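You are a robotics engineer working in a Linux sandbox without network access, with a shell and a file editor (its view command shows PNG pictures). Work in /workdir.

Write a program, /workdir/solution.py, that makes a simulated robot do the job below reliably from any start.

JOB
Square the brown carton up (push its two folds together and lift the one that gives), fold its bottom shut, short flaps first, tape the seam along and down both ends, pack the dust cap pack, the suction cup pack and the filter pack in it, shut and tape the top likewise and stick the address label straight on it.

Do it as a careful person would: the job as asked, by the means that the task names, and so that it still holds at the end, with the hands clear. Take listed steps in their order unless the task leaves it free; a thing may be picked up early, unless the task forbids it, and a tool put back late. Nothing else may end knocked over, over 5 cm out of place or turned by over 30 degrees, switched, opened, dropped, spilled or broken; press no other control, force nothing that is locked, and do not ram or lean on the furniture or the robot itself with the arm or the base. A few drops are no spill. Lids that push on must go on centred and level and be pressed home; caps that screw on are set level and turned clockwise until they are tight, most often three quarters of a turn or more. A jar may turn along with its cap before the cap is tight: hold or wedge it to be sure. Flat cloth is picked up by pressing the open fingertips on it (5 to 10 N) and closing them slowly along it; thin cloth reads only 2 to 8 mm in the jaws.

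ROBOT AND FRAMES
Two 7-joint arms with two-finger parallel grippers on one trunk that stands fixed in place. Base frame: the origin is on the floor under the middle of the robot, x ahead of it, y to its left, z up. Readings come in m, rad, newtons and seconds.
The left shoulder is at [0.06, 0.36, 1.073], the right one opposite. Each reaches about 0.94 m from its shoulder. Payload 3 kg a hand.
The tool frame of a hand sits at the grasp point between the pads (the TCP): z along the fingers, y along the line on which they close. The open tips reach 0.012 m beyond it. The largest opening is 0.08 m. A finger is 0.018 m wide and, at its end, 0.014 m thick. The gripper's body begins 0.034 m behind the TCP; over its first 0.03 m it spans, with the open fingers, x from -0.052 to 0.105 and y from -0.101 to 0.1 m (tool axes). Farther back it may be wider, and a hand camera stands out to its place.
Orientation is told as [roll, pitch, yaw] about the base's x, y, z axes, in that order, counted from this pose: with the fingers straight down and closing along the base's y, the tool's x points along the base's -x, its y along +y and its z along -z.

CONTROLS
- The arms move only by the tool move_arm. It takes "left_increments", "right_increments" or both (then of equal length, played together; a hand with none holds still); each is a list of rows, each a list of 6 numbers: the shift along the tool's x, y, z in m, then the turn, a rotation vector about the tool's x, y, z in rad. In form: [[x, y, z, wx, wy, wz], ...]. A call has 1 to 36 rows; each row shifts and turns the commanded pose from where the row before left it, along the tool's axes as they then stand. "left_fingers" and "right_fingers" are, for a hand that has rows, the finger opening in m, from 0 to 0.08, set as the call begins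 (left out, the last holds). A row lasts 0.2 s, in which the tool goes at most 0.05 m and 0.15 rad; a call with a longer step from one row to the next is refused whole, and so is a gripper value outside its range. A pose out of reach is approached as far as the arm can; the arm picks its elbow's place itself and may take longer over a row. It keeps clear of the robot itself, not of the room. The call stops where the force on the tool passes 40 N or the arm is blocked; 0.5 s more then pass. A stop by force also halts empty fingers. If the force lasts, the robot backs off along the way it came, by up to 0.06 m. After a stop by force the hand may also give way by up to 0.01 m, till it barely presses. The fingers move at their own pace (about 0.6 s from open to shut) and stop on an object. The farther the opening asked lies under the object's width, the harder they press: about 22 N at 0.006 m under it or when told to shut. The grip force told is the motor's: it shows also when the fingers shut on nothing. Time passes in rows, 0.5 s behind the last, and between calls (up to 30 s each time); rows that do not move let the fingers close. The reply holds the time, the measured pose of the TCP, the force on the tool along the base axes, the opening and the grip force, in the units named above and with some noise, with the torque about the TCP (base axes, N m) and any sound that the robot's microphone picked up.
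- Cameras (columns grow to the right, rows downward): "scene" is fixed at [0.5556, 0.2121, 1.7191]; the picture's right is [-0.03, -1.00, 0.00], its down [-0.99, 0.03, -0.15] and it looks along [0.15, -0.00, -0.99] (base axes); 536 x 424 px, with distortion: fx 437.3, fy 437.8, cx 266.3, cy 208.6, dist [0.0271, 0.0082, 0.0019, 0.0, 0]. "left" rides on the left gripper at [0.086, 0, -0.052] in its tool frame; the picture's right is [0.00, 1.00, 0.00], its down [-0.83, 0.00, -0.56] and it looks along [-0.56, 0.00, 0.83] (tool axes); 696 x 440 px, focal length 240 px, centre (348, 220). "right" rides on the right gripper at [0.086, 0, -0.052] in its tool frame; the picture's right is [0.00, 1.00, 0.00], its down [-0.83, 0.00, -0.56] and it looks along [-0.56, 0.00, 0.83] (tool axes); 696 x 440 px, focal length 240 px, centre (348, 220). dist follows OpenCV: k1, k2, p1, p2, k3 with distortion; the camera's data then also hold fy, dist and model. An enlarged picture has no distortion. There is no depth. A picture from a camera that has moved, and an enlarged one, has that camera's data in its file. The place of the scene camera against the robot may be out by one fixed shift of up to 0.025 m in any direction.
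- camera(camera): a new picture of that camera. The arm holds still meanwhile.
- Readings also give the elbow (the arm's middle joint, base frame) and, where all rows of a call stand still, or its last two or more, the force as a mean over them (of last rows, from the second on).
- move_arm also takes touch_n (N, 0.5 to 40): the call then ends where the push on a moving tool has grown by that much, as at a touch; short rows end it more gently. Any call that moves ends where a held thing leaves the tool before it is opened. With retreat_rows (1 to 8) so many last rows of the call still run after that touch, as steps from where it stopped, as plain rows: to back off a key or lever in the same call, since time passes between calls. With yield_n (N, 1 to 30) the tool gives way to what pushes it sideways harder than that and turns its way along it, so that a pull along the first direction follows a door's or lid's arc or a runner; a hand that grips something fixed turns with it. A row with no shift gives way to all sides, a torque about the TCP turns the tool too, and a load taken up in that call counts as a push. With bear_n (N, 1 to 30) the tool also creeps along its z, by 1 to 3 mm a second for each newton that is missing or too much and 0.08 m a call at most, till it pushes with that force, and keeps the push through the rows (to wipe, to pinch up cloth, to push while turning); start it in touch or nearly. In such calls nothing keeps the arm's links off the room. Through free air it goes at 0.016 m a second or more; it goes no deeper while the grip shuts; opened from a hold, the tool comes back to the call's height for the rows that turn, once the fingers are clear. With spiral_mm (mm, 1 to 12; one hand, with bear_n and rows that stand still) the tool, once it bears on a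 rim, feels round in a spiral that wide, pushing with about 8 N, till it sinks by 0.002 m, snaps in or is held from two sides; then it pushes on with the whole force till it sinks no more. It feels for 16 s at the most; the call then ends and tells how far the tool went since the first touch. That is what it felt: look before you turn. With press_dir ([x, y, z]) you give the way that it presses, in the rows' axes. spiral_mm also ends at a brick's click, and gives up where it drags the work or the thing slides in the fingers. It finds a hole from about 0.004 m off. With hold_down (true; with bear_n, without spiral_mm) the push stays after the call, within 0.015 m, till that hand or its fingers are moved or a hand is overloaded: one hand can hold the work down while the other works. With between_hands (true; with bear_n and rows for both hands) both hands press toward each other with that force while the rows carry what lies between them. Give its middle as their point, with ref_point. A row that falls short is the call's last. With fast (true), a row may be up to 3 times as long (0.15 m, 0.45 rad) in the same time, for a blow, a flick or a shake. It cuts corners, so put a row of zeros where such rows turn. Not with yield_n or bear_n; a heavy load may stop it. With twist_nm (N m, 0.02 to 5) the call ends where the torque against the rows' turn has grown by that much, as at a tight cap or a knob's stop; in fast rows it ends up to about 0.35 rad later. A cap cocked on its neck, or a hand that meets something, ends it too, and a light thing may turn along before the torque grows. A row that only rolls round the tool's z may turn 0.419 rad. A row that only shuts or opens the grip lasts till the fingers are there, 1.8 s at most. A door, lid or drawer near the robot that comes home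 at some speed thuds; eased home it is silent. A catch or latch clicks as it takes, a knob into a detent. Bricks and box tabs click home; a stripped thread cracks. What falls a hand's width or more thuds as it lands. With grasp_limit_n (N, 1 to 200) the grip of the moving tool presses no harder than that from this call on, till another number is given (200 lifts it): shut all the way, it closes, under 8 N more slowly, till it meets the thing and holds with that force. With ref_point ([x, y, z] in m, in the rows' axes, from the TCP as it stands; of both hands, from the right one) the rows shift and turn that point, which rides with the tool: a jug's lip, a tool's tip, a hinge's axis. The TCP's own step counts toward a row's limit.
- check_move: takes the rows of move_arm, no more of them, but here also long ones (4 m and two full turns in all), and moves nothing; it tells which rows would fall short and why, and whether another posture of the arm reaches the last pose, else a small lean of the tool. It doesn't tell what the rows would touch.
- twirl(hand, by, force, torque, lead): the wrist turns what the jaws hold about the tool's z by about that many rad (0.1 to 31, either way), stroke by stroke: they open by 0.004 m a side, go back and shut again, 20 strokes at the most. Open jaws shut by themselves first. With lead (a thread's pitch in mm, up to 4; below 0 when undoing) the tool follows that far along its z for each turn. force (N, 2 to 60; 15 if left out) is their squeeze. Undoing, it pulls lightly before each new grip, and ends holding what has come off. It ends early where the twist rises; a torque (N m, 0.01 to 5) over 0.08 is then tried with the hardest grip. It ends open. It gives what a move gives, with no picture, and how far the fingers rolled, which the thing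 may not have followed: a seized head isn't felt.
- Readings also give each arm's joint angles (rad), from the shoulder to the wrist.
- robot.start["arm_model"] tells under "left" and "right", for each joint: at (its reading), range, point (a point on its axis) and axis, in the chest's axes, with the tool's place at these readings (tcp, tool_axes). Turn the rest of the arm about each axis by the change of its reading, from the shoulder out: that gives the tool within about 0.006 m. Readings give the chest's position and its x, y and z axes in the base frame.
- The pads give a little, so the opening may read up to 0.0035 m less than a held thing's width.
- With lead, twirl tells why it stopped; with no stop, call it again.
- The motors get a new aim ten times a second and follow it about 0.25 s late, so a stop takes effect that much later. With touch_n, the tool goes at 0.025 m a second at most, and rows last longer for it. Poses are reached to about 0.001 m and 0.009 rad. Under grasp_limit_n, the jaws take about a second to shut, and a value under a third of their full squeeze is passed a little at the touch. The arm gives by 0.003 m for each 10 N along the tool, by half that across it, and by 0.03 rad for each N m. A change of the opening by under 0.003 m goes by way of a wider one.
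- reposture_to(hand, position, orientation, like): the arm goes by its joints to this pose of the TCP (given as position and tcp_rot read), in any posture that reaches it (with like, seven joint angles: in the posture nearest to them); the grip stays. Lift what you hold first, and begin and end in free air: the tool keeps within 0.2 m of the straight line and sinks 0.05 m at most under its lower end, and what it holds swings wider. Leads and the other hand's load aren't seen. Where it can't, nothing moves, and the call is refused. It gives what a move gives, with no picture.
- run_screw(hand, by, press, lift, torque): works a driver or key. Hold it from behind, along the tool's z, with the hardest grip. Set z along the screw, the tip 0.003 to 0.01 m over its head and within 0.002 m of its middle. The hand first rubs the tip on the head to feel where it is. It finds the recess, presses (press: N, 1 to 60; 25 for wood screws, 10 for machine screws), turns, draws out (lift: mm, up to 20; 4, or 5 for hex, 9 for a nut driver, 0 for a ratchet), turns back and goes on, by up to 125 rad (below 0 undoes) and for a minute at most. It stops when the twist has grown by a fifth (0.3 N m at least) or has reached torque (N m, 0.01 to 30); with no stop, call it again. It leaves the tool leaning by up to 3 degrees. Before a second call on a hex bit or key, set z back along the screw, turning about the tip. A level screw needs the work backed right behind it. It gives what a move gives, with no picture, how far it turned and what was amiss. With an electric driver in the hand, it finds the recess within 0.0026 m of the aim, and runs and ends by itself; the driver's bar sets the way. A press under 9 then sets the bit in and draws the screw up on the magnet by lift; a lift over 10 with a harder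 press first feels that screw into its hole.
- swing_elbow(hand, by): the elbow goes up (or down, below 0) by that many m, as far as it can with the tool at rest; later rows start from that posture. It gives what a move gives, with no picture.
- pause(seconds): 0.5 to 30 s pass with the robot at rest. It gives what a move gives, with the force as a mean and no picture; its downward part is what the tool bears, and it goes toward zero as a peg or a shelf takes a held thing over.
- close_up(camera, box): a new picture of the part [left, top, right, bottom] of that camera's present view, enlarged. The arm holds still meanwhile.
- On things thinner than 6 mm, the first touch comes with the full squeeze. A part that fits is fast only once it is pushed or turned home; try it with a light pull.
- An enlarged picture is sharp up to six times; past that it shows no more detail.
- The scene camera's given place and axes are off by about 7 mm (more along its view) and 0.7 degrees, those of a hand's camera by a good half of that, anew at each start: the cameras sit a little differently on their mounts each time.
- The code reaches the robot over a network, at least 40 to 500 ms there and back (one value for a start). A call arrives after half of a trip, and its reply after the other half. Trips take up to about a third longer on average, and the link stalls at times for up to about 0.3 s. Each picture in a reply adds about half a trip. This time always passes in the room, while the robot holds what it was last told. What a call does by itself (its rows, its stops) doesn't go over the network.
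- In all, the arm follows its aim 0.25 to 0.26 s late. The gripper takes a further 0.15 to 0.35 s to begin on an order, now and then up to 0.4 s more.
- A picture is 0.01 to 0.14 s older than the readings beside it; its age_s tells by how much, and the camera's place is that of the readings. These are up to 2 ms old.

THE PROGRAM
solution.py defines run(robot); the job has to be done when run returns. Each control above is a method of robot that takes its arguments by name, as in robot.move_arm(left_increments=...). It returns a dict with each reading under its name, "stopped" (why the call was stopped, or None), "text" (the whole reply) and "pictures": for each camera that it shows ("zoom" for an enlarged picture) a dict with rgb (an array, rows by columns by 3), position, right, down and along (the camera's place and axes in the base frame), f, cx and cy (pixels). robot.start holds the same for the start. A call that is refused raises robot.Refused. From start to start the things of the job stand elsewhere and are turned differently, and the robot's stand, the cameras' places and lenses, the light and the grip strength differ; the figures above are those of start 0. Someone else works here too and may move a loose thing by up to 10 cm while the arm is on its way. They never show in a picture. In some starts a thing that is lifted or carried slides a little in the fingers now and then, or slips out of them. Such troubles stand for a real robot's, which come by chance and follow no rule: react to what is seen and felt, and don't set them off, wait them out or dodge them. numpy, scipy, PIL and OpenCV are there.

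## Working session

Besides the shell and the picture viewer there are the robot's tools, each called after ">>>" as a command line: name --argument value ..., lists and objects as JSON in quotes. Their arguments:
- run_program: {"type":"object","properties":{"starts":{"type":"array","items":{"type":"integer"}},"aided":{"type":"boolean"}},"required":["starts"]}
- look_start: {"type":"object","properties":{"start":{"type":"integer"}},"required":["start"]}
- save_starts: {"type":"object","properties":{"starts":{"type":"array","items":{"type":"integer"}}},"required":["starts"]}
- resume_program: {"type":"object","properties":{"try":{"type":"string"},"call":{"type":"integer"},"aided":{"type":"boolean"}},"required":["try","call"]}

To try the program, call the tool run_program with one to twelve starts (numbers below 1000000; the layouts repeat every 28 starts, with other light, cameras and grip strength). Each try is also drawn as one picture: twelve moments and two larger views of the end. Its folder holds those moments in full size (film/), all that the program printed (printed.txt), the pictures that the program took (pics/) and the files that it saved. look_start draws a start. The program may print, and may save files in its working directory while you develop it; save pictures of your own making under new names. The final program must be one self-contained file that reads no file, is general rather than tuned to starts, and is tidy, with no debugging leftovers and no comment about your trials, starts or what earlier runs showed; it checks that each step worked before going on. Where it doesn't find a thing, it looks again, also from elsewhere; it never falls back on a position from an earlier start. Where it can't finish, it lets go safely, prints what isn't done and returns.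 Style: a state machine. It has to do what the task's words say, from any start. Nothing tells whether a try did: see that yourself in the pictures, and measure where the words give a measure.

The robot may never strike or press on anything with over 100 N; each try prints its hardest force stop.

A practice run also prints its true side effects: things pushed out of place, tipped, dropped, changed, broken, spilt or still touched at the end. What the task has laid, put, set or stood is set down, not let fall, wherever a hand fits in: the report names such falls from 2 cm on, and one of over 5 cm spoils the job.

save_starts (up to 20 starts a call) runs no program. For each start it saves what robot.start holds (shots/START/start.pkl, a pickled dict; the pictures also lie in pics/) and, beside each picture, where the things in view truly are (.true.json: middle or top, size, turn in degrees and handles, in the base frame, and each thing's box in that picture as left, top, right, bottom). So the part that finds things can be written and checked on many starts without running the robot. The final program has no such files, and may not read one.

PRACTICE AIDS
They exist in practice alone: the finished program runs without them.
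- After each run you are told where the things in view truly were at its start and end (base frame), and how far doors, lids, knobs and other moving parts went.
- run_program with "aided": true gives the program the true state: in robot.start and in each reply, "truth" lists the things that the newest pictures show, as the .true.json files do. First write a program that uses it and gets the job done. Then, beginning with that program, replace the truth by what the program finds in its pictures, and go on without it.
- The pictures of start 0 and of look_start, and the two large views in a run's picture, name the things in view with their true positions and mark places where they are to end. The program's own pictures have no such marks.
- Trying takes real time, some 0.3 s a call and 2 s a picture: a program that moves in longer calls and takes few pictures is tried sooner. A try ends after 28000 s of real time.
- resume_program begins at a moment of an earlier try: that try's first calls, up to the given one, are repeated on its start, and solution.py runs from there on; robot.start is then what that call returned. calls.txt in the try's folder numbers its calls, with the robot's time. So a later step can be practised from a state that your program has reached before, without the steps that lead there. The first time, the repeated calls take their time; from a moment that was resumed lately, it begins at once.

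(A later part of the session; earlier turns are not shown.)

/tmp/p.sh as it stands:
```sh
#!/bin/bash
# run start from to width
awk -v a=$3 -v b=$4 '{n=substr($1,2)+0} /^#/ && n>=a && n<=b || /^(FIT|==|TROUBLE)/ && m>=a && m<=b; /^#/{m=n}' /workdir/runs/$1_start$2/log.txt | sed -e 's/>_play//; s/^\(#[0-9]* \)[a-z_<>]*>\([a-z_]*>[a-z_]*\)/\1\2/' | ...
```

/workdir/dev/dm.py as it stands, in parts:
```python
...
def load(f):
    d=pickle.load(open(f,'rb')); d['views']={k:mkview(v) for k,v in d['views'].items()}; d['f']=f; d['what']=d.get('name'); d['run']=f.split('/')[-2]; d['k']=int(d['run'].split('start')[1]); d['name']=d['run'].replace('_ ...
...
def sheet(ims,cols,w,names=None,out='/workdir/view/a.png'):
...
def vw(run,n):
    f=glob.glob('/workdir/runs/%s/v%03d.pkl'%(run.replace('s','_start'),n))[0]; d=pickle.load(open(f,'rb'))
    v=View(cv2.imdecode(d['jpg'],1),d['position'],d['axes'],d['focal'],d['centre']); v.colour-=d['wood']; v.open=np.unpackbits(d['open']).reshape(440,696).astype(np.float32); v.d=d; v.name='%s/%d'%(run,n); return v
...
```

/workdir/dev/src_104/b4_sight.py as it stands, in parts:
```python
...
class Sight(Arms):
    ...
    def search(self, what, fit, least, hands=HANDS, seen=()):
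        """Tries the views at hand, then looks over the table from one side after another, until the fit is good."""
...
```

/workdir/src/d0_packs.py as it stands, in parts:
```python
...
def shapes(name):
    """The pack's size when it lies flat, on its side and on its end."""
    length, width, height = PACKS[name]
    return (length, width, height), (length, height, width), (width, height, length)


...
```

```bash
cd /workdir; grep -h -A6 -E "fold_short_flaps L\(1[23][0-9] -?[0-9] 16" runs/106_*/log.txt | grep FIT | cut -c1-150; cat src/b2_edges.py dev/dm.py; /tmp/p.sh 106 156 370 392 200
```

```text
FIT #367 carton_in  2 [0.629 0.201] 32.1 [0.24] cpu 0.4 guess [ 4.  4. -1.] left flap out 0.174 skew 5.3 err [4.7 4.6 0. ]
FIT #125 carton_in  2 [0.62  0.187] 33.3 [0.25] cpu 0.6 guess [-6. -3.  1.] open 0.247 skew 0.9 err [0.1 0.5 0.8]
FIT #346 carton_in  2 [0.639 0.2  ] 31.8 [0.25] cpu 0.5 guess [10.  6. -0.] left flap out 0.174 skew 4.0 err [7.9 5.5 0.5]
FIT #345 carton_in  2 [0.632 0.201] 31.7 [0.23] cpu 0.5 guess [6. 6. 0.] left flap out 0.174 skew 4.8 err [9.6 4.7 0. ]
FIT #360 carton_in  2 [0.638 0.202] 31.6 [0.25] cpu 0.5 guess [12.  7.  0.] left flap out 0.174 skew 4.8 err [9.3 6.7 0.1]
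FIT #369 carton_in  2 [0.501 0.108] 35.8 [0.24] cpu 0.4 guess [-120.  -79.    5.] left flap out 0.174 skew 5.4 err [-117.7  -80.4    4.8]
FIT #138 carton_in  2 [0.62  0.188] 32.8 [0.26] cpu 0.6 guess [-5. -4.  0.] open 0.247 skew 0.3 err [0.  0.7 0.4]
FIT #413 carton_in  2 [0.63  0.202] 32.3 [0.21] cpu 0.5 guess [ 2.  2. -0.] left flap out 0.174 skew 2.1 err [2.5 2.5 0.2]
FIT #398 carton_in  2 [0.633 0.203] 30.7 [0.24] cpu 0.4 guess [9. 7. 0.] left flap out 0.174 skew 4.1 err [ 9.7  5.7 -0.6]
FIT #135 carton_in  2 [0.628 0.196] 33.1 [0.25] cpu 0.6 guess [5. 5. 1.] open 0.247 skew 0.6 err [-1.7 -0.3  0.6]
FIT #410 carton_in  2 [0.706 0.328] 24.2 [0.23] cpu 0.5 guess [ 87. 129.  -6.] left flap out 0.174 skew 3.9 err [ 89.3 129.7  -7.1]
FIT #434 carton_in  2 [0.624 0.203] 31.8 [0.22] cpu 0.4 guess [0. 0. 0.] left flap out 0.174 skew 4.6 err [7.2 4.8 0.5]
FIT #372 carton_in  2 [0.632 0.2  ] 31.1 [0.24] cpu 0.5 guess [ 6.  4. -0.] left flap out 0.174 skew 7.1 err [ 8.   3.  -0.5]
FIT #151 carton_in  2 [0.621 0.182] 36.0 [0.22] cpu 0.6 guess [-7. -6.  3.] open 0.247 skew -0.1 err [ 1.3 -2.4  3.6]
FIT #393 carton_in  2 [0.743 0.269] 36.7 [0.23] cpu 0.5 guess [114.  77.   5.] left flap out 0.174 skew 2.7 err [116.4  75.8   5.8]
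FIT #432 carton_in  2 [0.738 0.277] 35.3 [0.24] cpu 0.4 guess [117.  79.   3.] left flap out 0.174 skew 3.8 err [118.1  80.5   3.5]
FIT #385 carton_in  2 [0.632 0.199] 29.9 [0.24] cpu 0.5 guess [ 7.  6. -2.] left flap out 0.174 skew 5.5 err [ 6.9  4.4 -2.2]


# ---------------------------------------------------------------- fitting edges to pictures

# Colours are told on a log scale: lightness, red over green, green over blue.
COLOUR_AXES = np.array([[1 / 3, 1 / 3, 1 / 3], [1.5, -1.5, 0], [0, 1.5, -1.5]], np.float32)
ANY, LIGHTER, DARKER, REDDER, YELLOWER = np.zeros(3), X, -X, Y, Z
WHITER = LIGHTER / 4 - YELLOWER / 2
CAMERA = vec(0.086, 0, -0.052)
CAMERA_AXES = np.column_stack([Y, vec(-0.827, 0, -0.5625), vec(-0.5625, 0, 0.827)])
PICTURE = vec(696, 440)
TABLE_TOP = TABLE * Z, np.eye(3)


def sample(image, pixels):
    """The image's values at these places; zero beyond its border."""
    places = pixels.reshape(-1, 1, 2).astype(np.float32)
    values = [cv2.remap(image, places[i:i + 32000], None, cv2.INTER_LINEAR) for i in range(0, len(places), 32000)]
    return np.concatenate(values).reshape(pixels.shape[:-1] + image.shape[2:])


class View:
    """A hand camera's picture."""

    def __init__(self, rgb, position, axes, focal, centre):
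        self.rgb, self.position, self.axes, self.focal, self.centre = rgb, position, axes, focal, centre
        self.colour = np.log(rgb.astype(np.float32) + 12) @ COLOUR_AXES.T
        self.open = np.ones(rgb.shape[:2], np.float32)
        self._slopes = {}

    def pixels(self, points):
        local = (points - self.position) @ self.axes
        return self.focal * local[..., :2] / np.maximum(local[..., 2:], 1e-3) + self.centre

    def hide(self, points):
        """Leaves out of account what lies behind the hull of these points."""
        points = points[(points - self.position) @ self.axes[:, 2] > 0.02]
        if len(points) > 2:
            cv2.fillConvexPoly(self.open, cv2.convexHull(self.pixels(points).astype(np.int32)), 0)
            self._slopes = {}

    def near(self, mask, pixels):
        """The same view, of which only the surroundings of the mask count."""
        view = copy.copy(self)
        view.open, view._slopes = self.open * (cv2.distanceTransform(np.uint8(~mask), cv2.DIST_L2, 3) <= pixels), {}
        return view

    def slopes(self, blur):
        """The change of colour along the rows and down the columns, scaled so that a step shows by its height."""
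        blur = 2 ** (round(2 * math.log2(max(blur, 1))) / 2)
        if blur not in self._slopes:
            smooth = cv2.GaussianBlur(self.colour, (0, 0), blur)
            self._slopes[blur] = [np.gradient(smooth, axis=axis) * self.open[..., None] * (2.5 * blur) for axis in (1, 0)]
        return self._slopes[blur]

    def contrast(self, edges, blur):
        """How clearly each edge shows when the picture is blurred by that many metres, from -1 to 1."""
        start, end, tint, face, other_face = np.moveaxis(edges, -2, 0)
        first, last, sight = self.pixels(start), self.pixels(end), self.position - start
        pixels = first[..., None, :] + (last - first)[..., None, :] * (np.arange(0.5, 6)[:, None] / 6)
        run = (last - first) / (np.linalg.norm(last - first, axis=-1, keepdims=True) + 1)
        depth = max(0.05, -np.mean(sight @ self.axes[:, 2]))
        right, below = (sample(slope, pixels).mean(axis=-2) for slope in self.slopes(blur * self.focal / depth))
        step = right * run[..., 1:] - below * run[..., :1]
        step = np.where(tint.any(axis=-1), (step * tint).sum(axis=-1), np.linalg.norm(step, axis=-1))
        return step / (abs(step) + 0.25) * (np.maximum((face * sight).sum(axis=-1), (other_face * sight).sum(axis=-1)) > 0)


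def edge(start, end, tint=ANY, faces=(Z, Z), piece=1.0):
    """A straight edge between two faces, cut into pieces. Its left side has this tint compared with its right."""
    marks = np.linspace(start, end, math.ceil(np.linalg.norm(np.subtract(end, start)) / piece) + 1)
    return np.array([(a, b, tint, *faces) for a, b in zip(marks, marks[1:])], float)


def ring(points, tint, **options):
    """The edges of a flat patch whose corners are given anticlockwise."""
    return np.vstack([edge(a, b, tint, **options) for a, b in zip(points, np.roll(points, -1, axis=0))])


def rectangle(along, across, height):
    return [(along[i], across[j], height) for i, j in ((0, 0), (1, 0), (1, 1), (0, 1))]


def box_edges(size, piece=1.0):
    half, edges = vec(*size) / 2, []
    for run, first, second in ((X, Y, Z), (Y, Z, X), (Z, X, Y)):
        for faces in ((a * first, b * second) for a in (-1, 1) for b in (-1, 1)):
            middle = (faces[0] + faces[1] + Z) * half
            edges.append(edge(middle - run * half, middle + run * half, ANY, faces, piece))
    return np.vstack(edges)


def posed(edges, places, frame=TABLE_TOP):
    """The edges in the base frame for each place (x, y, yaw) in the plane of the frame."""
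    turns = frame[1] @ Rotation.from_euler('z', places[:, 2:3], degrees=True).as_matrix()
    moved = (edges.reshape(-1, 5 * edges.shape[-3], 3) @ turns.transpose(0, 2, 1)).reshape(len(places), -1, 5, 3)
    moved[:, :, :2] += (frame[0] + places[:, :2] @ frame[1].T[:2])[:, None, None]
    moved[:, :, 2] = edges[..., 2, :]
    return moved


def grid(middle, spans, steps):
    ranges = [m + step * np.arange(-round(span / step), round(span / step) + 1) for m, span, step in zip(middle, spans, steps)]
    return np.stack(np.meshgrid(*ranges), axis=-1).reshape(-1, len(ranges))


def rate(views, edges_at, places, blur):
    """The mean contrast of the edges at each of the places."""
    batches = map(edges_at, np.array_split(places, len(places) // 1000 + 1))
    return np.concatenate([np.mean([view.contrast(edges, blur).mean(axis=1) for view in views], axis=0) for edges in batches])


def candidates(views, edges_at, middle, spans, steps, count=12):
    """The best places of a grid that lie apart from each other."""
    places, best = grid(middle, spans, steps), []
    scores = rate(views, edges_at, places, 0.55 * steps[0])
    for _ in range(count):
        best.append(places[scores.argmax()])
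        scores[(abs(places - best[-1]) < 1.5 * vec(*steps)).all(axis=1)] = -1
    return np.array(best)


def refine(views, edges_at, places, steps, least_blur=0.0):
    """Climbs from these places in ever finer steps; returns the best place and its mean contrast."""
    steps = vec(*steps)
    while steps[0] > 0.0003:
        steps = steps / 1.6
        for _ in range(2):
            tried = places[:, None] + grid(0 * steps, steps, steps)
            blur = max(least_blur, 0.8 * steps[0])
            scores = rate(views, edges_at, tried.reshape(-1, len(steps)), blur).reshape(len(places), -1)
            places, scores = tried[np.arange(len(places)), scores.argmax(axis=1)], scores.max(axis=1)
        places = places[np.argsort(-scores)[:max(3, len(places) // 2)]]
    return places[0], scores.max()


def locate(views, edges, middle, spans, steps, least_blur=0.0, frame=TABLE_TOP):
    """The place (x, y, yaw) within the spans at which the edges fit best, and their mean contrast there."""
    def edges_at(places):
        return posed(edges, places, frame)

    return refine(views, edges_at, candidates(views, edges_at, middle, spans, steps), steps, least_blur)
from dv import *
import json, warnings; warnings.simplefilter('ignore')
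def mkview(d): return View(d['rgb'],d['position'],d['axes'],d['focal'],d['centre'])
def picview(p): return View(p['rgb'],vec(*p['position']),np.column_stack([p[k] for k in('right','down','along')]),p['f'],vec(p['cx'],p['cy']))
def load(f):
    d=pickle.load(open(f,'rb')); d['views']={k:mkview(v) for k,v in d['views'].items()}; d['f']=f; d['what']=d.get('name'); d['run']=f.split('/')[-2]; d['k']=int(d['run'].split('start')[1]); d['name']=d['run'].replace('_start','s')+'/'+f.split('/')[-1][1:4]; return d
def dumps(tag,pat='0[7-9]*'): return [load(f) for f in sorted(glob.glob('/workdir/runs/%s/d???_%s.pkl'%(pat,tag)))]
def sheet(ims,cols,w,names=None,out='/workdir/view/a.png'):
    L=[]
    for i,im in enumerate(ims):
        im=np.ascontiguousarray(np.clip(im,0,255).astype(np.uint8)); 
        if im.ndim==2: im=np.dstack([im]*3)
        im=cv2.resize(im,(w,int(im.shape[0]*w/im.shape[1])),interpolation=cv2.INTER_AREA)
        if names: cv2.putText(im,names[i],(4,14),0,0.45,(255,255,0),1)
        L.append(im)
    rows=[]
    for i in range(0,len(L),cols):
        r=L[i:i+cols]; h=max(x.shape[0] for x in r)
        rows.append(np.hstack([np.pad(x,((0,h-x.shape[0]),(0,0),(0,0))) for x in r]+[np.zeros((h,w,3),np.uint8)]*(cols-len(r))))
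    cv2.imwrite(out,np.vstack(rows)[:,:,::-1])
def draw(v,E,im=None,col=(0,255,0),gamma=1):
    im=(255*(v.rgb/255.)**gamma).astype(np.uint8) if im is None else im
    for e in E:
        s=v.position-e[0]
        if max(e[3]@s,e[4]@s)>0: cv2.line(im,*[tuple(np.clip(v.pixels(q)*16,-1e5,1e5).round().astype(int).tolist()) for q in e[:2]],col,1,cv2.LINE_AA,4)
    return im
def shots(ks=range(36)):
    for k in ks:
        st=pickle.load(open('/workdir/shots/%d/start.pkl'%k,'rb')); T={}
        for c in ('scene','left','right'):
            j=json.load(open('/workdir/shots/%d/pics/000_%s.true.json'%(k,c)))
            for t in (j if isinstance(j,list) else j.get('things',j.get('truth'))): T[t['name']]=t
        poses={h:(vec(*st[h+'_position']),Rotation.from_euler('xyz',st[h+'_tcp_rot']).as_matrix()@FINGERS_DOWN) for h in HANDS}
        yield dict(name='sh%d'%k,truth=T,poses=poses,views={h:picview(st['pictures'][h]) for h in HANDS},start=st,k=k)
CAL=pickle.load(open('/workdir/dev/cal.pkl','rb'))
def cal(d,key,h=None):
    h=h or key; v=d['views'][key]
    if d['run']>'080': return v
    e=CAL[d['k'],h]; R=v.axes@CAMERA_AXES.T
    return View(v.rgb,v.position+R@(e[:3]-BIAS),v.axes@rot(Z,e[3]),v.focal,v.centre)
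BIAS=vec(0,0,0)
class Tr(Stub):
    def __init__(s,d): s.truth=d['truth']; s.packs={}
def ortho(v,b,z,ha,hb,res=.0005):
    A,B=np.meshgrid(np.arange(-ha,ha,res),np.arange(hb,-hb,-res))
    return sample(v.rgb.astype(np.float32),v.pixels(level(b.middle,z)+A[...,None]*b.along+B[...,None]*b.across))
def ticks(im,ha,hb,res=.0005,step=.02):
    im=np.ascontiguousarray(np.clip(im,0,255).astype(np.uint8))
    for a in np.arange(-.2,.21,step):
        x,y=int(round((a+ha)/res)),int(round((hb-a)/res))
        cv2.putText(im,'%d'%round(a*1000),(x-8,10),0,.3,(0,0,255),1); cv2.putText(im,'%d'%round(a*1000),(0,y+3),0,.3,(0,0,255),1)
        for b in np.arange(-.2,.21,step): cv2.circle(im,(x,int(round((hb-b)/res))),1,(0,255,0),-1)
    return im
def prep(d,key,h=None,wood=vec(0,.26,.4)):
    h=h or key; v=cal(d,key,h); v.colour=v.colour-wood.astype(np.float32); p,R=d['poses'][h]; g=d['gaps'][h]
    for s in (-1,1): v.hide(p+np.array([(x,s*(g/2+y),z) for x in (-.013,.013) for y,z in ((-.002,.014),(.017,.014),(-.002,-.008),(.04,-.034),(.01,-.034))])@R.T)
    o=[x for x in HANDS if x!=h][0]; P=hand_points(d['poses'][o],d['gaps'][o])
    for part in (P[:len(BODY)],P[len(BODY):]):
        part=part[(part-v.position)@v.axes[:,2]>.03]
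        if len(part)>2: v.hide(part)
    return v
def stance(d):
    g=d['guess'].stance
    if isinstance(g,Stance): return g
    n=int(d['name'][-3:]); L=[s for s in (TUBE,UPENDED,UPENDED_SHUT,ON_END,UPRIGHT,UPRIGHT_SHUT) if s[:3]==g]
    return UPRIGHT_WIDE if L[0] is UPRIGHT and n>250 else L[0]

def vw(run,n):
    f=glob.glob('/workdir/runs/%s/v%03d.pkl'%(run.replace('s','_start'),n))[0]; d=pickle.load(open(f,'rb'))
    v=View(cv2.imdecode(d['jpg'],1),d['position'],d['axes'],d['focal'],d['centre']); v.colour-=d['wood']; v.open=np.unpackbits(d['open']).reshape(440,696).astype(np.float32); v.d=d; v.name='%s/%d'%(run,n); return v
def vws(pat,where):
    out=[]
    for f in sorted(glob.glob('/workdir/runs/%s/log.txt'%pat)):
        for l in open(f):
            w=l.split()
            if len(w)>2 and w[2]=='camera' and re.search(where,w[1]): out.append(vw(f.split('/')[-2].replace('_start','s'),int(w[0][1:])))
    return out
#370 travel>come L(-153 111 283) F(0.5 -0.1 -0.5) g79.6 R(-131 -127 283) F(0.8 -0.0 0.1) g79.7
#371 track>look_at camera
#372 track>look_at camera
FIT #372 carton_in  2 [0.617 0.186] 30.3 [0.3] cpu 0.4 guess [116.  78.  -6.] left flap out 0.174 skew -2.2 err [-1.6 -2.2 -0.7]
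#373 travel>come L(-5 121 283) F(0.3 -0.2 0.8) g79.6 R(-9 -119 283) F(0.4 0.7 -1.0) g79.7
#374 track>look_at camera
#375 track>look_at camera
FIT #375 carton_in  2 [0.631 0.194] 31.2 [0.24] cpu 0.4 guess [14.  8.  1.] left flap out 0.174 skew 6.0 err [12.   5.5  0.1]
#376 cover_short_flaps>take_seam_posture L(30 199 190) F(-0.9 0.2 0.2) g79.6 R(47 -117 207) F(0.1 0.0 0.3) g1.8
#377 take_posture>reposture reposture_to
#378 fold_short>cover_short_flaps R(47 -111 133) F(0.4 0.3 0.6) g1.8
#379 fold_short>cover_short_flaps L(0 58 106) F(-0.9 -0.2 0.3) g79.6
#380 fold_short>cover_short_flaps L(0 58 59) F(0.6 0.7 2.7) g79.1 {bbf=90 fbf=90 ftf=-46 lbf=90 ltf=74 lw=88 rbf=90 rtf=90}
#381 fold_short>cover_short_flaps L(0 58 59) F(1.3 -1.6 2.7) g79.1 R(48 -89 133) F(0.1 0.3 2.0) g1.8 {bbf=90 fbf=90 ftf=-46 lbf=90 ltf=74 lw=88 rbf=90 rtf=91}
#382 fold_short>cover_short_flaps bear_=10 R(48 -88 131) F(-1.2 -0.0 8.1) g2.2
#383 fold_short>cover_short_flaps bear_=10 R(48 -74 129) F(-2.1 -2.3 11.8) g2.2 {bbf=90 btf=12 fbf=90 ftf=-46 lbf=90 ltf=74 lw=88 rbf=90 rtf=91}
#384 fold_short>cover_short_flaps bear_=10 L(0 59 59) F(2.9 1.9 2.5) g79.1 R(49 -62 126) F(-4.2 -7.0 17.2) g1.7 {bbf=90 btf=20 fbf=90 ftf=-46 lbf=90 ltf=75 lw=88 rbf=90 rtf=91}
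#385 fold_short>cover_short_flaps L(-1 59 59) F(-0.6 2.6 3.2) g79.4 R(50 -55 124) F(-0.5 -1.6 6.1) g1.3 STOP stopped in row 6 (right hand): the force on the tool passed its limit  {bbf=90 btf=19 fbf=9
TROUBLE #385 fold_short stopped in row 6 (right hand): the force on the tool passed its limit at 42 N (the readings are from after the stop); the commanded pose is now the measured one
#386 recover>let_go L(-1 53 102) F(-0.3 -0.2 0.1) g79.8 R(50 -55 124) F(-1.0 -3.4 7.2) g1.4 {bbf=90 btf=19 fbf=90 ftf=-46 lbf=90 ltf=74 lw=87 rbf=90 rtf=91}
#387 recover>let_go R(41 -71 157) F(0.2 -0.4 -0.3) g13.4 {bbf=90 btf=8 fbf=90 ftf=-46 lbf=90 ltf=68 lw=87 rbf=90 rtf=91}
#388 let_go>ease R(-417 -594 308) F(0.1 -0.2 -0.3) g13.4
#389 ease>reposture reposture_to
#390 let_go>ease L(139 368 309) F(-1.0 -0.5 0.0) g79.8
#391 ease>reposture reposture_to
== #391 fold_short t=960 real=542
#392 travel>come L(0 121 284) F(-0.1 0.2 -0.5) g79.8 R(-19 -124 285) F(-0.2 -0.7 0.2) g79.5
```

```bash
cd /workdir; /tmp/p.sh 106 157 296 316 170; echo ...;  /tmp/p.sh 106 157 338 352 170 | grep -v "ease"; echo ...; /tmp/p.sh 106 157 353 400 170 | grep -E "lower_into|FIT.*pack|TROUBLE|=="
```

```text
#296 track>look_at camera
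FIT #296 carton_in  2 [0.623 0.194] 32.7 [0.34] cpu 0.5 guess [-2.  3.  0.] left flap out 0.174 skew 0.6 err [ 0.3  1.2 -0.2]
#297 travel>come R(-430 -585 310) F(-0.3 -0.4 -0.7) g79.9
#298 travel>come L(-192 -195 127) F(-0.3 0.8 -0.7) g80.2
#299 hover>find_pack camera
FIT #299 pack_in dust cap pack 1 [ 0.579 -0.075] -0.1 [0.44 0.47] cpu 0.3 err [-0.1 -0.3 -0.1]
#300 pack>lift L(-197 -194 32) F(0.1 0.7 -0.1) g69.7
#301 pack>lift touch=8 L(-196 -195 -12) F(-0.0 -0.4 -0.3) g69.7
#302 lift>grip L(-195 -194 -12) F(0.1 0.0 0.1) g50.6
#303 pack>lift L(-196 -194 57) F(0.4 -1.1 -0.5) g50.6
#304 pack>lower_into L(34 -12 229) F(0.2 0.5 -0.4) g0.2 STOP stopped in row 15 (left hand): the held thing left the tool; the comma heard: thud
TROUBLE #304 pack stopped in row 15 (left hand): the held thing left the tool; the commanded pose is now the measured one
#305 recover>let_go L(19 -18 269) F(0.1 -1.5 0.4) g11.8
#306 let_go>ease R(-427 -585 310) F(-0.0 -0.4 0.1) g79.9
#307 ease>reposture reposture_to
#308 let_go>ease L(156 360 310) F(-1.1 -0.4 -0.1) g11.8
#309 ease>reposture reposture_to
#310 travel>come L(-1 120 280) F(0.5 -1.1 -0.3) g80.1
#311 find_lost_pack>packs_in_carton camera
#312 travel>come L(130 245 290) F(0.4 0.2 -0.1) g80.1 R(-109 -124 293) F(-0.3 -0.1 0.0) g79.9
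#313 search>overview camera
#314 search>overview camera
FIT #314 pack_in dust cap pack 2 [0.779 0.041] -72.8 [0.27 0.41] cpu 1.2 err [ 0.7 -1.2 -0.8]
== #314 pack t=733 real=447
#315 travel>come L(1 119 283) F(-0.8 0.6 0.0) g80.1 R(-21 -121 283) F(0.3 -0.7 -0.6) g79.9
#316 track>look_at camera
...
#338 hover>find_pack camera
FIT #338 pack_in suction cup pack 1 [ 0.578 -0.166] 0.2 [0.35 0.28] cpu 0.3 err [-0.2  0.2  0.2]
#339 pack>lift L(-235 -282 28) F(0.3 0.1 -0.2) g68.0
#340 pack>lift touch=8 L(-235 -282 -17) F(0.6 -0.9 -0.2) g68.0
#341 lift>grip L(-235 -282 -17) F(-0.2 0.0 0.1) g0.0
#342 pack>lift L(-235 -282 53) F(-0.6 -0.2 -0.2) g0.0
TROUBLE #342 pack the suction cup pack is not in the hand
#343 recover>let_go L(-235 -282 98) F(-0.8 -0.4 0.4) g11.7
#348 travel>come L(1 119 278) F(0.4 0.4 0.5) g80.0
#349 find_lost_pack>packs_in_carton camera
#350 travel>come L(120 244 290) F(-0.3 1.0 0.3) g80.0 R(-113 -128 291) F(-0.0 0.4 0.4) g79.9
#351 search>overview camera
#352 search>overview camera
FIT #352 pack_in suction cup pack 2 [ 0.629 -0.101] 0.0 [0.24 0.1 ] cpu 1.3 err [-0.8 -1.3  1. ]
== #352 pack t=816 real=485
...
FIT #358 pack_in suction cup pack 1 [ 0.63 -0.1 ] -0.4 [0.38 0.25] cpu 0.3 err [-0.2 -0.3  0.6]
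#363 pack>lower_into L(-3 1 228) F(-0.1 -0.2 -0.5) g48.7
#364 pack>lower_into L(-2 1 180) F(-0.1 0.4 0.6) g48.7
#365 pack>lower_into L(-1 2 43) F(0.3 0.1 -0.2) g48.7
#366 pack>lower_into touch=3 L(-1 1 38) F(-0.3 -1.0 0.1) g48.7
#367 lower_into>grip L(-1 1 38) F(0.3 -0.1 -0.0) g59.0
#368 pack>lower_into L(-2 0 181) F(0.2 0.2 0.5) g59.0
== #370 pack t=856 real=503
FIT #376 pack_in filter pack 1 [ 0.699 -0.193] -39.1 [0.41 0.4 ] cpu 0.3 err [ 0.4 -0.6 -0.1]
== #384 pack t=890 real=520
FIT #390 pack_in filter pack 1 [ 0.581 -0.045] 1.1 [0.42 0.37] cpu 0.3 err [-0.3 -0.4  0.1]
#395 pack>lower_into L(-1 3 229) F(1.3 0.1 -1.3) g47.5
#396 pack>lower_into L(-3 -1 180) F(0.0 -0.7 -0.5) g47.5
#397 pack>lower_into L(2 2 59) F(-0.7 10.9 30.6) g48.4
#398 pack>lower_into touch=3 L(2 2 60) F(0.3 1.0 4.8) g48.3
#399 lower_into>grip L(2 2 60) F(-0.0 -0.0 0.2) g58.2
#400 pack>lower_into L(-3 0 178) F(1.0 -0.1 0.1) g58.2
```

```bash
cd /workdir; /tmp/p.sh 106 157 316 334 190; cat > /tmp/v.py <<'E'
import sys; sys.path.insert(0,'/workdir/dev')
from dm import *
V=[vw('106s157',n) for n in [int(l.split()[0][1:]) for l in open('/workdir/runs/106_start157/log.txt') if 'packs_in_carton camera' in l][1:4:2]]+[vw('106s156',374),vw('106s156',375),vw('106s158',150),vw('106s161',150)][:2]
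L=[l for l in open('/workdir/runs/106_start161/log.txt') if l.startswith('#150') or l.startswith('#151')]
V+=[vw('106s161',150),vw('106s161',151)]
sheet([v.rgb for v in V],2,600,[v.name for v in V])
E
sed -i 's/,vw(.106s158.,150),vw(.106s161.,150)\]\[:2\]/]/' /tmp/v.py; python3 /tmp/v.py
```

```text
#316 track>look_at camera
#317 track>look_at camera
FIT #317 carton_in  2 [0.623 0.195] 33.2 [0.33] cpu 0.5 guess [0. 0. 0.] left flap out 0.174 skew 0.9 err [0.3 1.1 0.4]
#318 travel>come R(-434 -583 310) F(0.6 0.1 0.0) g79.9
#319 travel>come L(51 -199 138) F(-0.5 0.1 -0.7) g80.1
#320 hover>find_pack camera
FIT #320 pack_in dust cap pack 1 [0.779 0.044] -71.0 [0.44 0.76] cpu 0.2 err [1.1 2.1 1. ]
#321 pack>lift L(51 -196 44) F(1.1 -0.6 -0.5) g58.2
#322 pack>lift touch=8 L(52 -197 0) F(-0.6 0.9 -0.3) g58.2
#323 lift>grip L(52 -197 0) F(0.2 0.1 0.3) g39.1
#324 pack>lift L(51 -196 67) F(-0.7 2.5 -5.1) g39.1
#325 pack>lower_into L(43 6 227) F(0.4 -0.4 -1.0) g39.0
#326 pack>lower_into L(52 5 180) F(-0.8 0.0 -1.1) g39.0
#327 pack>lower_into L(43 6 45) F(0.1 -0.3 -1.1) g39.0
#328 pack>lower_into touch=3 L(44 6 35) F(-0.4 0.1 0.3) g39.0
#329 lower_into>grip L(44 5 35) F(-0.2 -0.2 0.2) g49.2
#330 pack>lower_into L(53 4 179) F(0.5 0.2 0.0) g49.2
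#331 travel>come L(0 121 281) F(-0.3 1.2 0.5) g80.0
#332 pack>packs_in_carton camera
== #332 pack t=773 real=467
#333 travel>come L(0 121 284) F(0.4 0.1 0.2) g80.0 R(-19 -122 283) F(-0.3 0.2 -0.6) g79.9
#334 track>look_at camera
```

View /workdir/view/a.png

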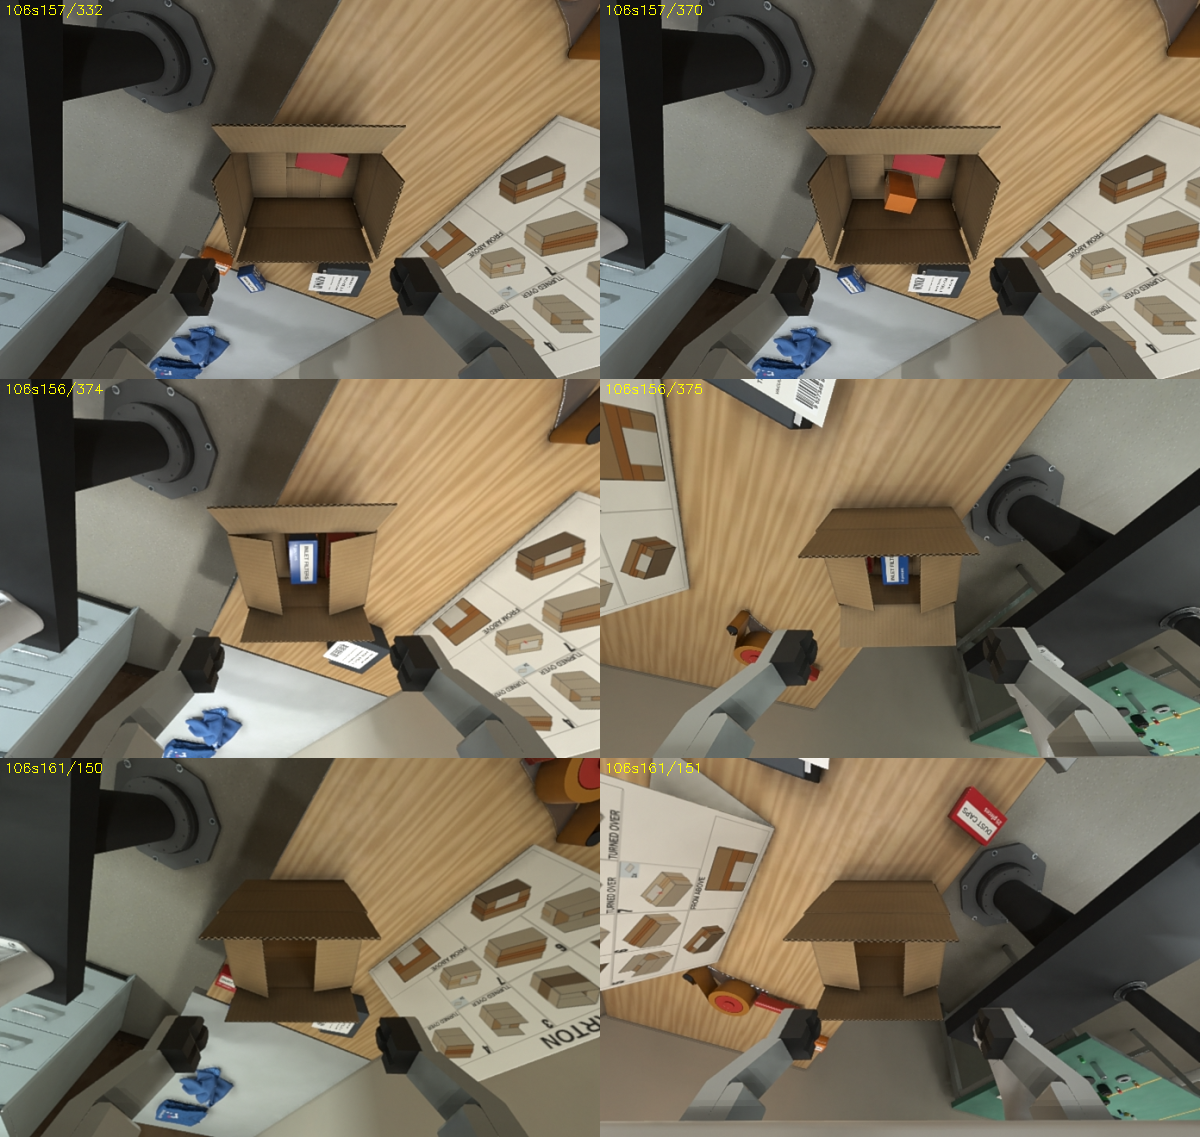

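```bash
cd /workdir; for f in runs/106_*/log.txt runs/102_*/log.txt; do grep -m1 -B1 "lower_into touch" $f | sed 's/.*lower_into//; s/{.*ltf=\([-0-9]*\).*}/ltf=\1/; s/{.*}//' | tr '\n' ' '; echo; done; grep -h "held thing left" runs/{094,097,102,106}_*/log.txt | grep -v TROUBLE | sed 's/(left hand).*//' | cut -c1-150
```

```text
 L(44 5 44) F(1.0 0.1 -0.8) g51.2  touch=3 L(43 4 14) F(0.1 -0.3 -1.8) g51.2 the left forearm leant on something, up to 7 N  
 L(44 4 43) F(-0.2 -0.1 -1.3) g50.5  touch=3 L(44 6 16) F(0.3 -0.9 -0.8) g50.5 the left forearm leant on something, up to 7 N  
 L(40 7 45) F(0.1 -0.1 -0.5) g50.5  touch=3 L(43 3 12) F(0.6 -0.4 -0.6) g50.5 the left forearm leant on something, up to 8 N 
 L(40 6 44) F(-0.1 -0.5 -0.8) g51.1  touch=3 L(42 5 15) F(0.0 -1.3 -1.1) g51.1 the left forearm leant on something, up to 7 N 
 L(44 6 44) F(-0.1 0.3 -0.5) g51.0  touch=3 L(43 3 15) F(0.3 -0.2 -0.5) g51.0 the left wrist leant on something, up to 20 N 
 L(43 6 45) F(0.1 -0.3 -1.1) g39.0  touch=3 L(44 6 35) F(-0.4 0.1 0.3) g39.0 
 L(42 3 44) F(-0.2 1.3 -0.8) g50.8  touch=3 L(43 4 14) F(-0.4 0.6 -1.6) g50.8 the left forearm leant on something, up to 7 N 
 L(41 6 45) F(0.5 0.2 -0.2) g50.7  touch=3 L(42 7 14) F(0.5 -0.7 0.1) g50.7  
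 L(43 4 45) F(-0.1 -0.8 -1.1) g50.5  touch=3 L(43 5 16) F(0.7 -0.6 -0.9) g50.5 the left forearm leant on something, up to 6 N  
 L(43 5 45) F(0.1 -0.4 -1.1) g51.2  touch=3 L(44 4 13) F(-0.0 1.1 -0.6) g51.2 the left forearm leant on something, up to 9 N 
 L(44 5 43) F(0.3 0.1 0.2) g51.3  touch=3 L(44 6 14) F(0.2 -0.8 0.0) g51.3 
 L(43 3 44) F(0.2 0.2 -1.0) g51.2  touch=3 L(44 6 17) F(0.6 -0.9 -0.4) g51.2 the left forearm leant on something, up to 6 N  
 L(43 6 44) F(-0.5 -0.4 -0.4) g50.4  touch=3 L(43 4 17) F(-0.5 -0.6 -0.6) g50.4 the left forearm leant on something, up to 7 N 
 L(44 5 43) F(0.3 0.5 0.3) g50.9  touch=3 L(43 5 15) F(0.5 -0.4 -0.4) g50.9 the left forearm leant on something, up to 6 N 
 L(42 5 43) F(-0.0 -0.4 -1.0) g50.9  touch=3 L(45 4 17) F(0.2 -0.0 -0.7) g50.9 STOP stopped in row 18 (left hand): the arm was blocked (forearm on somethi the left forearm leant on something, up to 43 N 
 L(45 5 45) F(-0.5 0.3 -0.2) g51.0  touch=3 L(42 5 16) F(-0.2 0.1 -0.1) g51.0  
 L(44 5 45) F(1.3 -0.6 -1.0) g50.6  touch=3 L(43 5 16) F(-0.0 -0.4 -0.4) g50.6 the left forearm leant on something, up to 7 N  
 L(43 4 45) F(0.0 0.4 -0.8) g50.6  touch=3 L(44 4 13) F(-0.7 -0.7 2.2) g50.6 the left forearm leant on something, up to 8 N 
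 L(41 2 46) F(-0.6 -0.2 -1.0) g50.5  touch=3 L(42 5 14) F(-0.1 -0.4 0.8) g50.5 the left forearm leant on something, up to 6 N  
 L(44 5 43) F(-0.3 -0.3 -0.1) g50.9  touch=3 L(45 4 15) F(-0.5 -0.5 -0.1) g50.8 the left forearm leant on something, up to 15 N 
 L(43 6 44) F(-0.1 -0.4 -1.2) g50.7  touch=3 L(43 4 13) F(0.3 -1.2 -0.2) g50.7 the left forearm leant on something, up to 9 N 
 L(43 3 45) F(-0.2 -0.3 -0.3) g51.0  touch=3 L(43 6 16) F(1.4 0.0 -0.6) g51.0 the left forearm leant on something, up to 6 N  
 L(42 6 45) F(0.1 -0.7 -0.8) g50.9  touch=3 L(42 5 14) F(1.5 -1.0 -0.2) g50.9 the left forearm leant on something, up to 7 N  
 L(44 6 45) F(0.5 -0.9 -1.3) g51.0  touch=3 L(44 4 13) F(0.2 0.3 -0.3) g51.0 the left forearm leant on something, up to 15 N 
#203 fetch_gun>raise_gun L(278 227 102) F(-0.7 -1.2 5.3) g0.2 T-0.03 R(49 -8 64) F(-2.3 -0.9 14.0) g49.3 STOP stopped in row 26 
fetch_gun: stopped in row 26 
#62 improve>move_pack>lift L(819 224 842) F(-0.6 -0.5 0.8) g0.1 STOP stopped in row 5 
clear_packs: stopped in row 5 
#235 return_gun>put_gun_down L(366 284 -12) F(1.8 -0.2 2.3) g0.1 T-0.02 STOP stopped in row 8 
return_gun: stopped in row 8 
#349 pack>lift L(-244 -273 55) F(0.7 0.6 1.0) g0.0 STOP stopped in row 5 
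pack: stopped in row 5 
#499 return_gun>put_gun_down touch=6 L(418 128 6) F(-0.1 -0.7 5.7) g0.0 T-0.00 STOP stopped in row 3 
return_gun: stopped in row 3 
#364 improve>move_pack>lift R(-83 -282 48) F(-0.1 -0.2 0.3) g0.0 STOP stopped in row 5 (right hand): the held thing left the tool; the comma
pack: stopped in row 5 (right hand): the held thing left the tool; the commanded pose is now the measured one
#398 pack>lift L(-168 -175 49) F(0.5 0.9 0.8) g0.0 STOP stopped in row 5 
pack: stopped in row 5 
#373 pack>lower_into L(-68 -173 216) F(0.8 1.7 1.8) g0.0 STOP stopped in row 10 
pack: stopped in row 10 
#480 return_gun>put_gun_down L(437 360 71) F(-0.7 -0.8 4.8) g0.0 T-0.01 STOP stopped in row 23 
return_gun: stopped in row 23 
#31 improve>move_pack>lift L(778 83 844) F(0.0 -0.3 -0.1) g0.3 STOP stopped in row 5 
align_carton: stopped in row 5 
#465 tape>lay_tape>leave L(271 224 136) F(-0.3 -0.1 4.6) g0.0 T-0.01 R(47 -70 63) F(0.7 1.6 14.2) g49.7 STOP stopped in row 15 
tape: stopped in row 15 
#467 recover>let_go R(47 -70 64) F(0.0 0.0 1.6) g61.8 STOP stopped in row 1 
recovering: stopped in row 1 
#151 fetch_gun>raise_gun L(362 185 46) F(0.3 2.1 4.9) g0.0 T0.04 R(37 -7 64) F(-2.7 -1.0 13.4) g50.4 STOP stopped in row 7 
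fetch_gun: stopped in row 7 
#364 pack>lift L(300 531 48) F(0.6 1.3 -0.3) g0.0 STOP stopped in row 5 
pack: stopped in row 5 
#476 return_gun>put_gun_down L(437 360 75) F(-0.2 -0.5 4.7) g0.1 T-0.01 STOP stopped in row 24 
return_gun: stopped in row 24 
#429 return_gun>put_gun_down L(426 393 71) F(-0.3 -0.8 3.1) g0.1 T0.03 G20 T0.00 STOP stopped in row 12 
return_gun: stopped in row 12 
#462 right_fallen_gun>slide_gun_to>turn_gun_over L(113 219 3) F(-0.6 1.1 0.0) g17.2 G0 T0.03 STOP stopped in row 5 
recovering: stopped in row 5 
#319 pack>lift L(-193 -190 58) F(0.1 -0.3 -0.2) g0.0 STOP stopped in row 5 
pack: stopped in row 5 
#444 recover>let_go>ease L(208 223 280) F(-0.3 -0.2 0.3) g0.0 R(46 -11 64) F(1.2 -2.1 11.7) g50.2 STOP stopped in row 1 
recovering: stopped in row 1 
#72 improve>move_pack>lift L(818 192 842) F(-0.3 0.1 0.2) g0.0 STOP stopped in row 5 
clear_packs: stopped in row 5 
#235 tape>lay_tape>leave L(273 221 130) F(-0.3 -0.3 4.7) g0.0 T0.00 R(35 -75 64) F(-1.0 -0.2 14.0) g50.0 STOP stopped in row 15 
tape: stopped in row 15 
#237 recover>let_go R(34 -75 65) F(-0.3 0.7 1.0) g62.0 STOP stopped in row 1 
recovering: stopped in row 1 
#297 improve>move_pack>set_down R(-51 -259 271) F(-0.3 0.3 0.9) g0.2 STOP stopped in row 17 (right hand): the held thing left the tool; the comm heard
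pack: stopped in row 17 (right hand): the held thing left the tool; the commanded pose is now the measured one
#204 return_gun>put_gun_down L(403 362 -13) F(-0.1 -0.2 5.2) g0.0 T0.01 G18 T0.02 STOP stopped in row 16 
return_gun: stopped in row 16 
#400 fetch_gun>raise_gun L(374 179 104) F(-0.3 1.0 4.6) g0.0 T0.02 R(54 -8 64) F(-0.8 -2.0 14.8) g49.4 STOP stopped in row 8 
fetch_gun: stopped in row 8 
#304 pack>lower_into L(34 -12 229) F(0.2 0.5 -0.4) g0.2 STOP stopped in row 15 
pack: stopped in row 15 
#350 pack>lower_into L(-8 -18 227) F(0.8 0.6 -0.1) g0.3 STOP stopped in row 13 
pack: stopped in row 13 
#371 improve>move_pack>set_down L(-129 -192 127) F(-0.4 -0.2 -1.1) g0.0 STOP stopped in row 16 
pack: stopped in row 16 
#171 fetch_gun>raise_gun L(463 121 -62) F(-0.4 2.2 6.3) g0.1 T0.01 R(53 -8 64) F(-1.1 -2.0 11.9) g49.7 STOP stopped in row 1 
fetch_gun: stopped in row 1 grep: runs/094_*/log.txt: No such file or directory
```

```bash
cd /workdir; cat > /tmp/q.py <<'E'
import sys; sys.path.insert(0,'/workdir/dev')
from dm import *
for f in sorted(glob.glob('/workdir/runs/*/log.txt')):
    if f.split('/')[-2]<'083': continue
    L=open(f).read().split('\n')
    for i,l in enumerate(L):
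        if 'held thing left' in l and l.startswith('#') and re.search('lift|set_down|lower_into',l.split()[1]):
            c=[int(x.split()[0][1:]) for x in L[i:i+60] if x.startswith('#') and ' camera' in x]
            try:
                d=pickle.load(open(f.replace('log.txt','v%03d.pkl'%c[3]),'rb'))
                print(f.split('/')[-2],l[:50],{k[:4]:[tuple(s) for s in shapes(k)].index(tuple(p.size)) for k,p in d['packs'].items()})
            except Exception as e: print(f.split('/')[-2],l[:50],type(e))
E
python3 /tmp/q.py; grep -n "STOP" runs/106_start159/log.txt runs/106_start157/log.txt| cut -c1-220
```

```text
087_start43 #20 improve>move_pack>lift L(772 72 843) F(1.1 -0. {'dust': 0, 'suct': 0, 'filt': 0}
087_start43 #326 pack>lower_into L(234 428 216) F(-1.3 -2.1 0. {'suct': 0, 'filt': 0}
087_start5 #20 improve>move_pack>lift L(694 39 849) F(0.5 -0. {'dust': 0, 'suct': 0, 'filt': 0}
089_start5 #80 improve>move_pack>lift R(803 -84 837) F(0.9 -0 {'dust': 0, 'suct': 0, 'filt': 0}
097_start112 #62 improve>move_pack>lift L(819 224 842) F(-0.6 - {'dust': 0, 'suct': 0, 'filt': 0}
097_start112 #349 pack>lift L(-244 -273 55) F(0.7 0.6 1.0) g0.0 {'dust': 0, 'suct': 0, 'filt': 0}
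097_start117 #364 improve>move_pack>lift R(-83 -282 48) F(-0.1  {'filt': 0}
097_start117 #398 pack>lift L(-168 -175 49) F(0.5 0.9 0.8) g0.0 {'filt': 0}
097_start118 #373 pack>lower_into L(-68 -173 216) F(0.8 1.7 1.8 {'filt': 0}
097_start120 #31 improve>move_pack>lift L(778 83 844) F(0.0 -0. {'dust': 0, 'suct': 0, 'filt': 0}
097_start124 #364 pack>lift L(300 531 48) F(0.6 1.3 -0.3) g0.0  {'filt': 0}
102_start145 #319 pack>lift L(-193 -190 58) F(0.1 -0.3 -0.2) g0 {'dust': 0, 'suct': 0, 'filt': 0}
102_start146 #72 improve>move_pack>lift L(818 192 842) F(-0.3 0 {'dust': 0, 'suct': 0, 'filt': 0}
102_start150 #297 improve>move_pack>set_down R(-51 -259 271) F( {'suct': 0, 'filt': 0}
105_start162 #53 improve>move_pack>lift L(686 15 849) F(-0.8 -0 {'dust': 0, 'suct': 0, 'filt': 0}
106_start157 #304 pack>lower_into L(34 -12 229) F(0.2 0.5 -0.4) {'dust': 1, 'suct': 0, 'filt': 0}
106_start159 #350 pack>lower_into L(-8 -18 227) F(0.8 0.6 -0.1) {'filt': 0}
106_start159 #371 improve>move_pack>set_down L(-129 -192 127) F {'filt': 0}
runs/106_start159/log.txt:98:#75 square_carton>push_open>lift L(626 378 909) F(-1.1 3.1 0.4) g79.9 STOP stopped in row 4 (right hand): the force on the tool passed its limit  {lw=37}
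runs/106_start159/log.txt:414:#350 pack>lower_into L(-8 -18 227) F(0.8 0.6 -0.1) g0.3 STOP stopped in row 13 (left hand): the held thing left the tool; the comma heard: thud
runs/106_start159/log.txt:441:#371 improve>move_pack>set_down L(-129 -192 127) F(-0.4 -0.2 -1.1) g0.0 STOP stopped in row 16 (left hand): the held thing left the tool; the comma heard: thud, thud
runs/106_start157/log.txt:100:#76 square_carton>push_open>lift L(627 396 881) F(0.1 3.6 1.1) g79.9 R(646 82 760) F(0.0 -2.0 3.0) g39.7 STOP stopped in row 3 (right hand): the force on the tool passed its limit  {lw=26}
runs/106_start157/log.txt:360:#304 pack>lower_into L(34 -12 229) F(0.2 0.5 -0.4) g0.2 STOP stopped in row 15 (left hand): the held thing left the tool; the comma heard: thud
```

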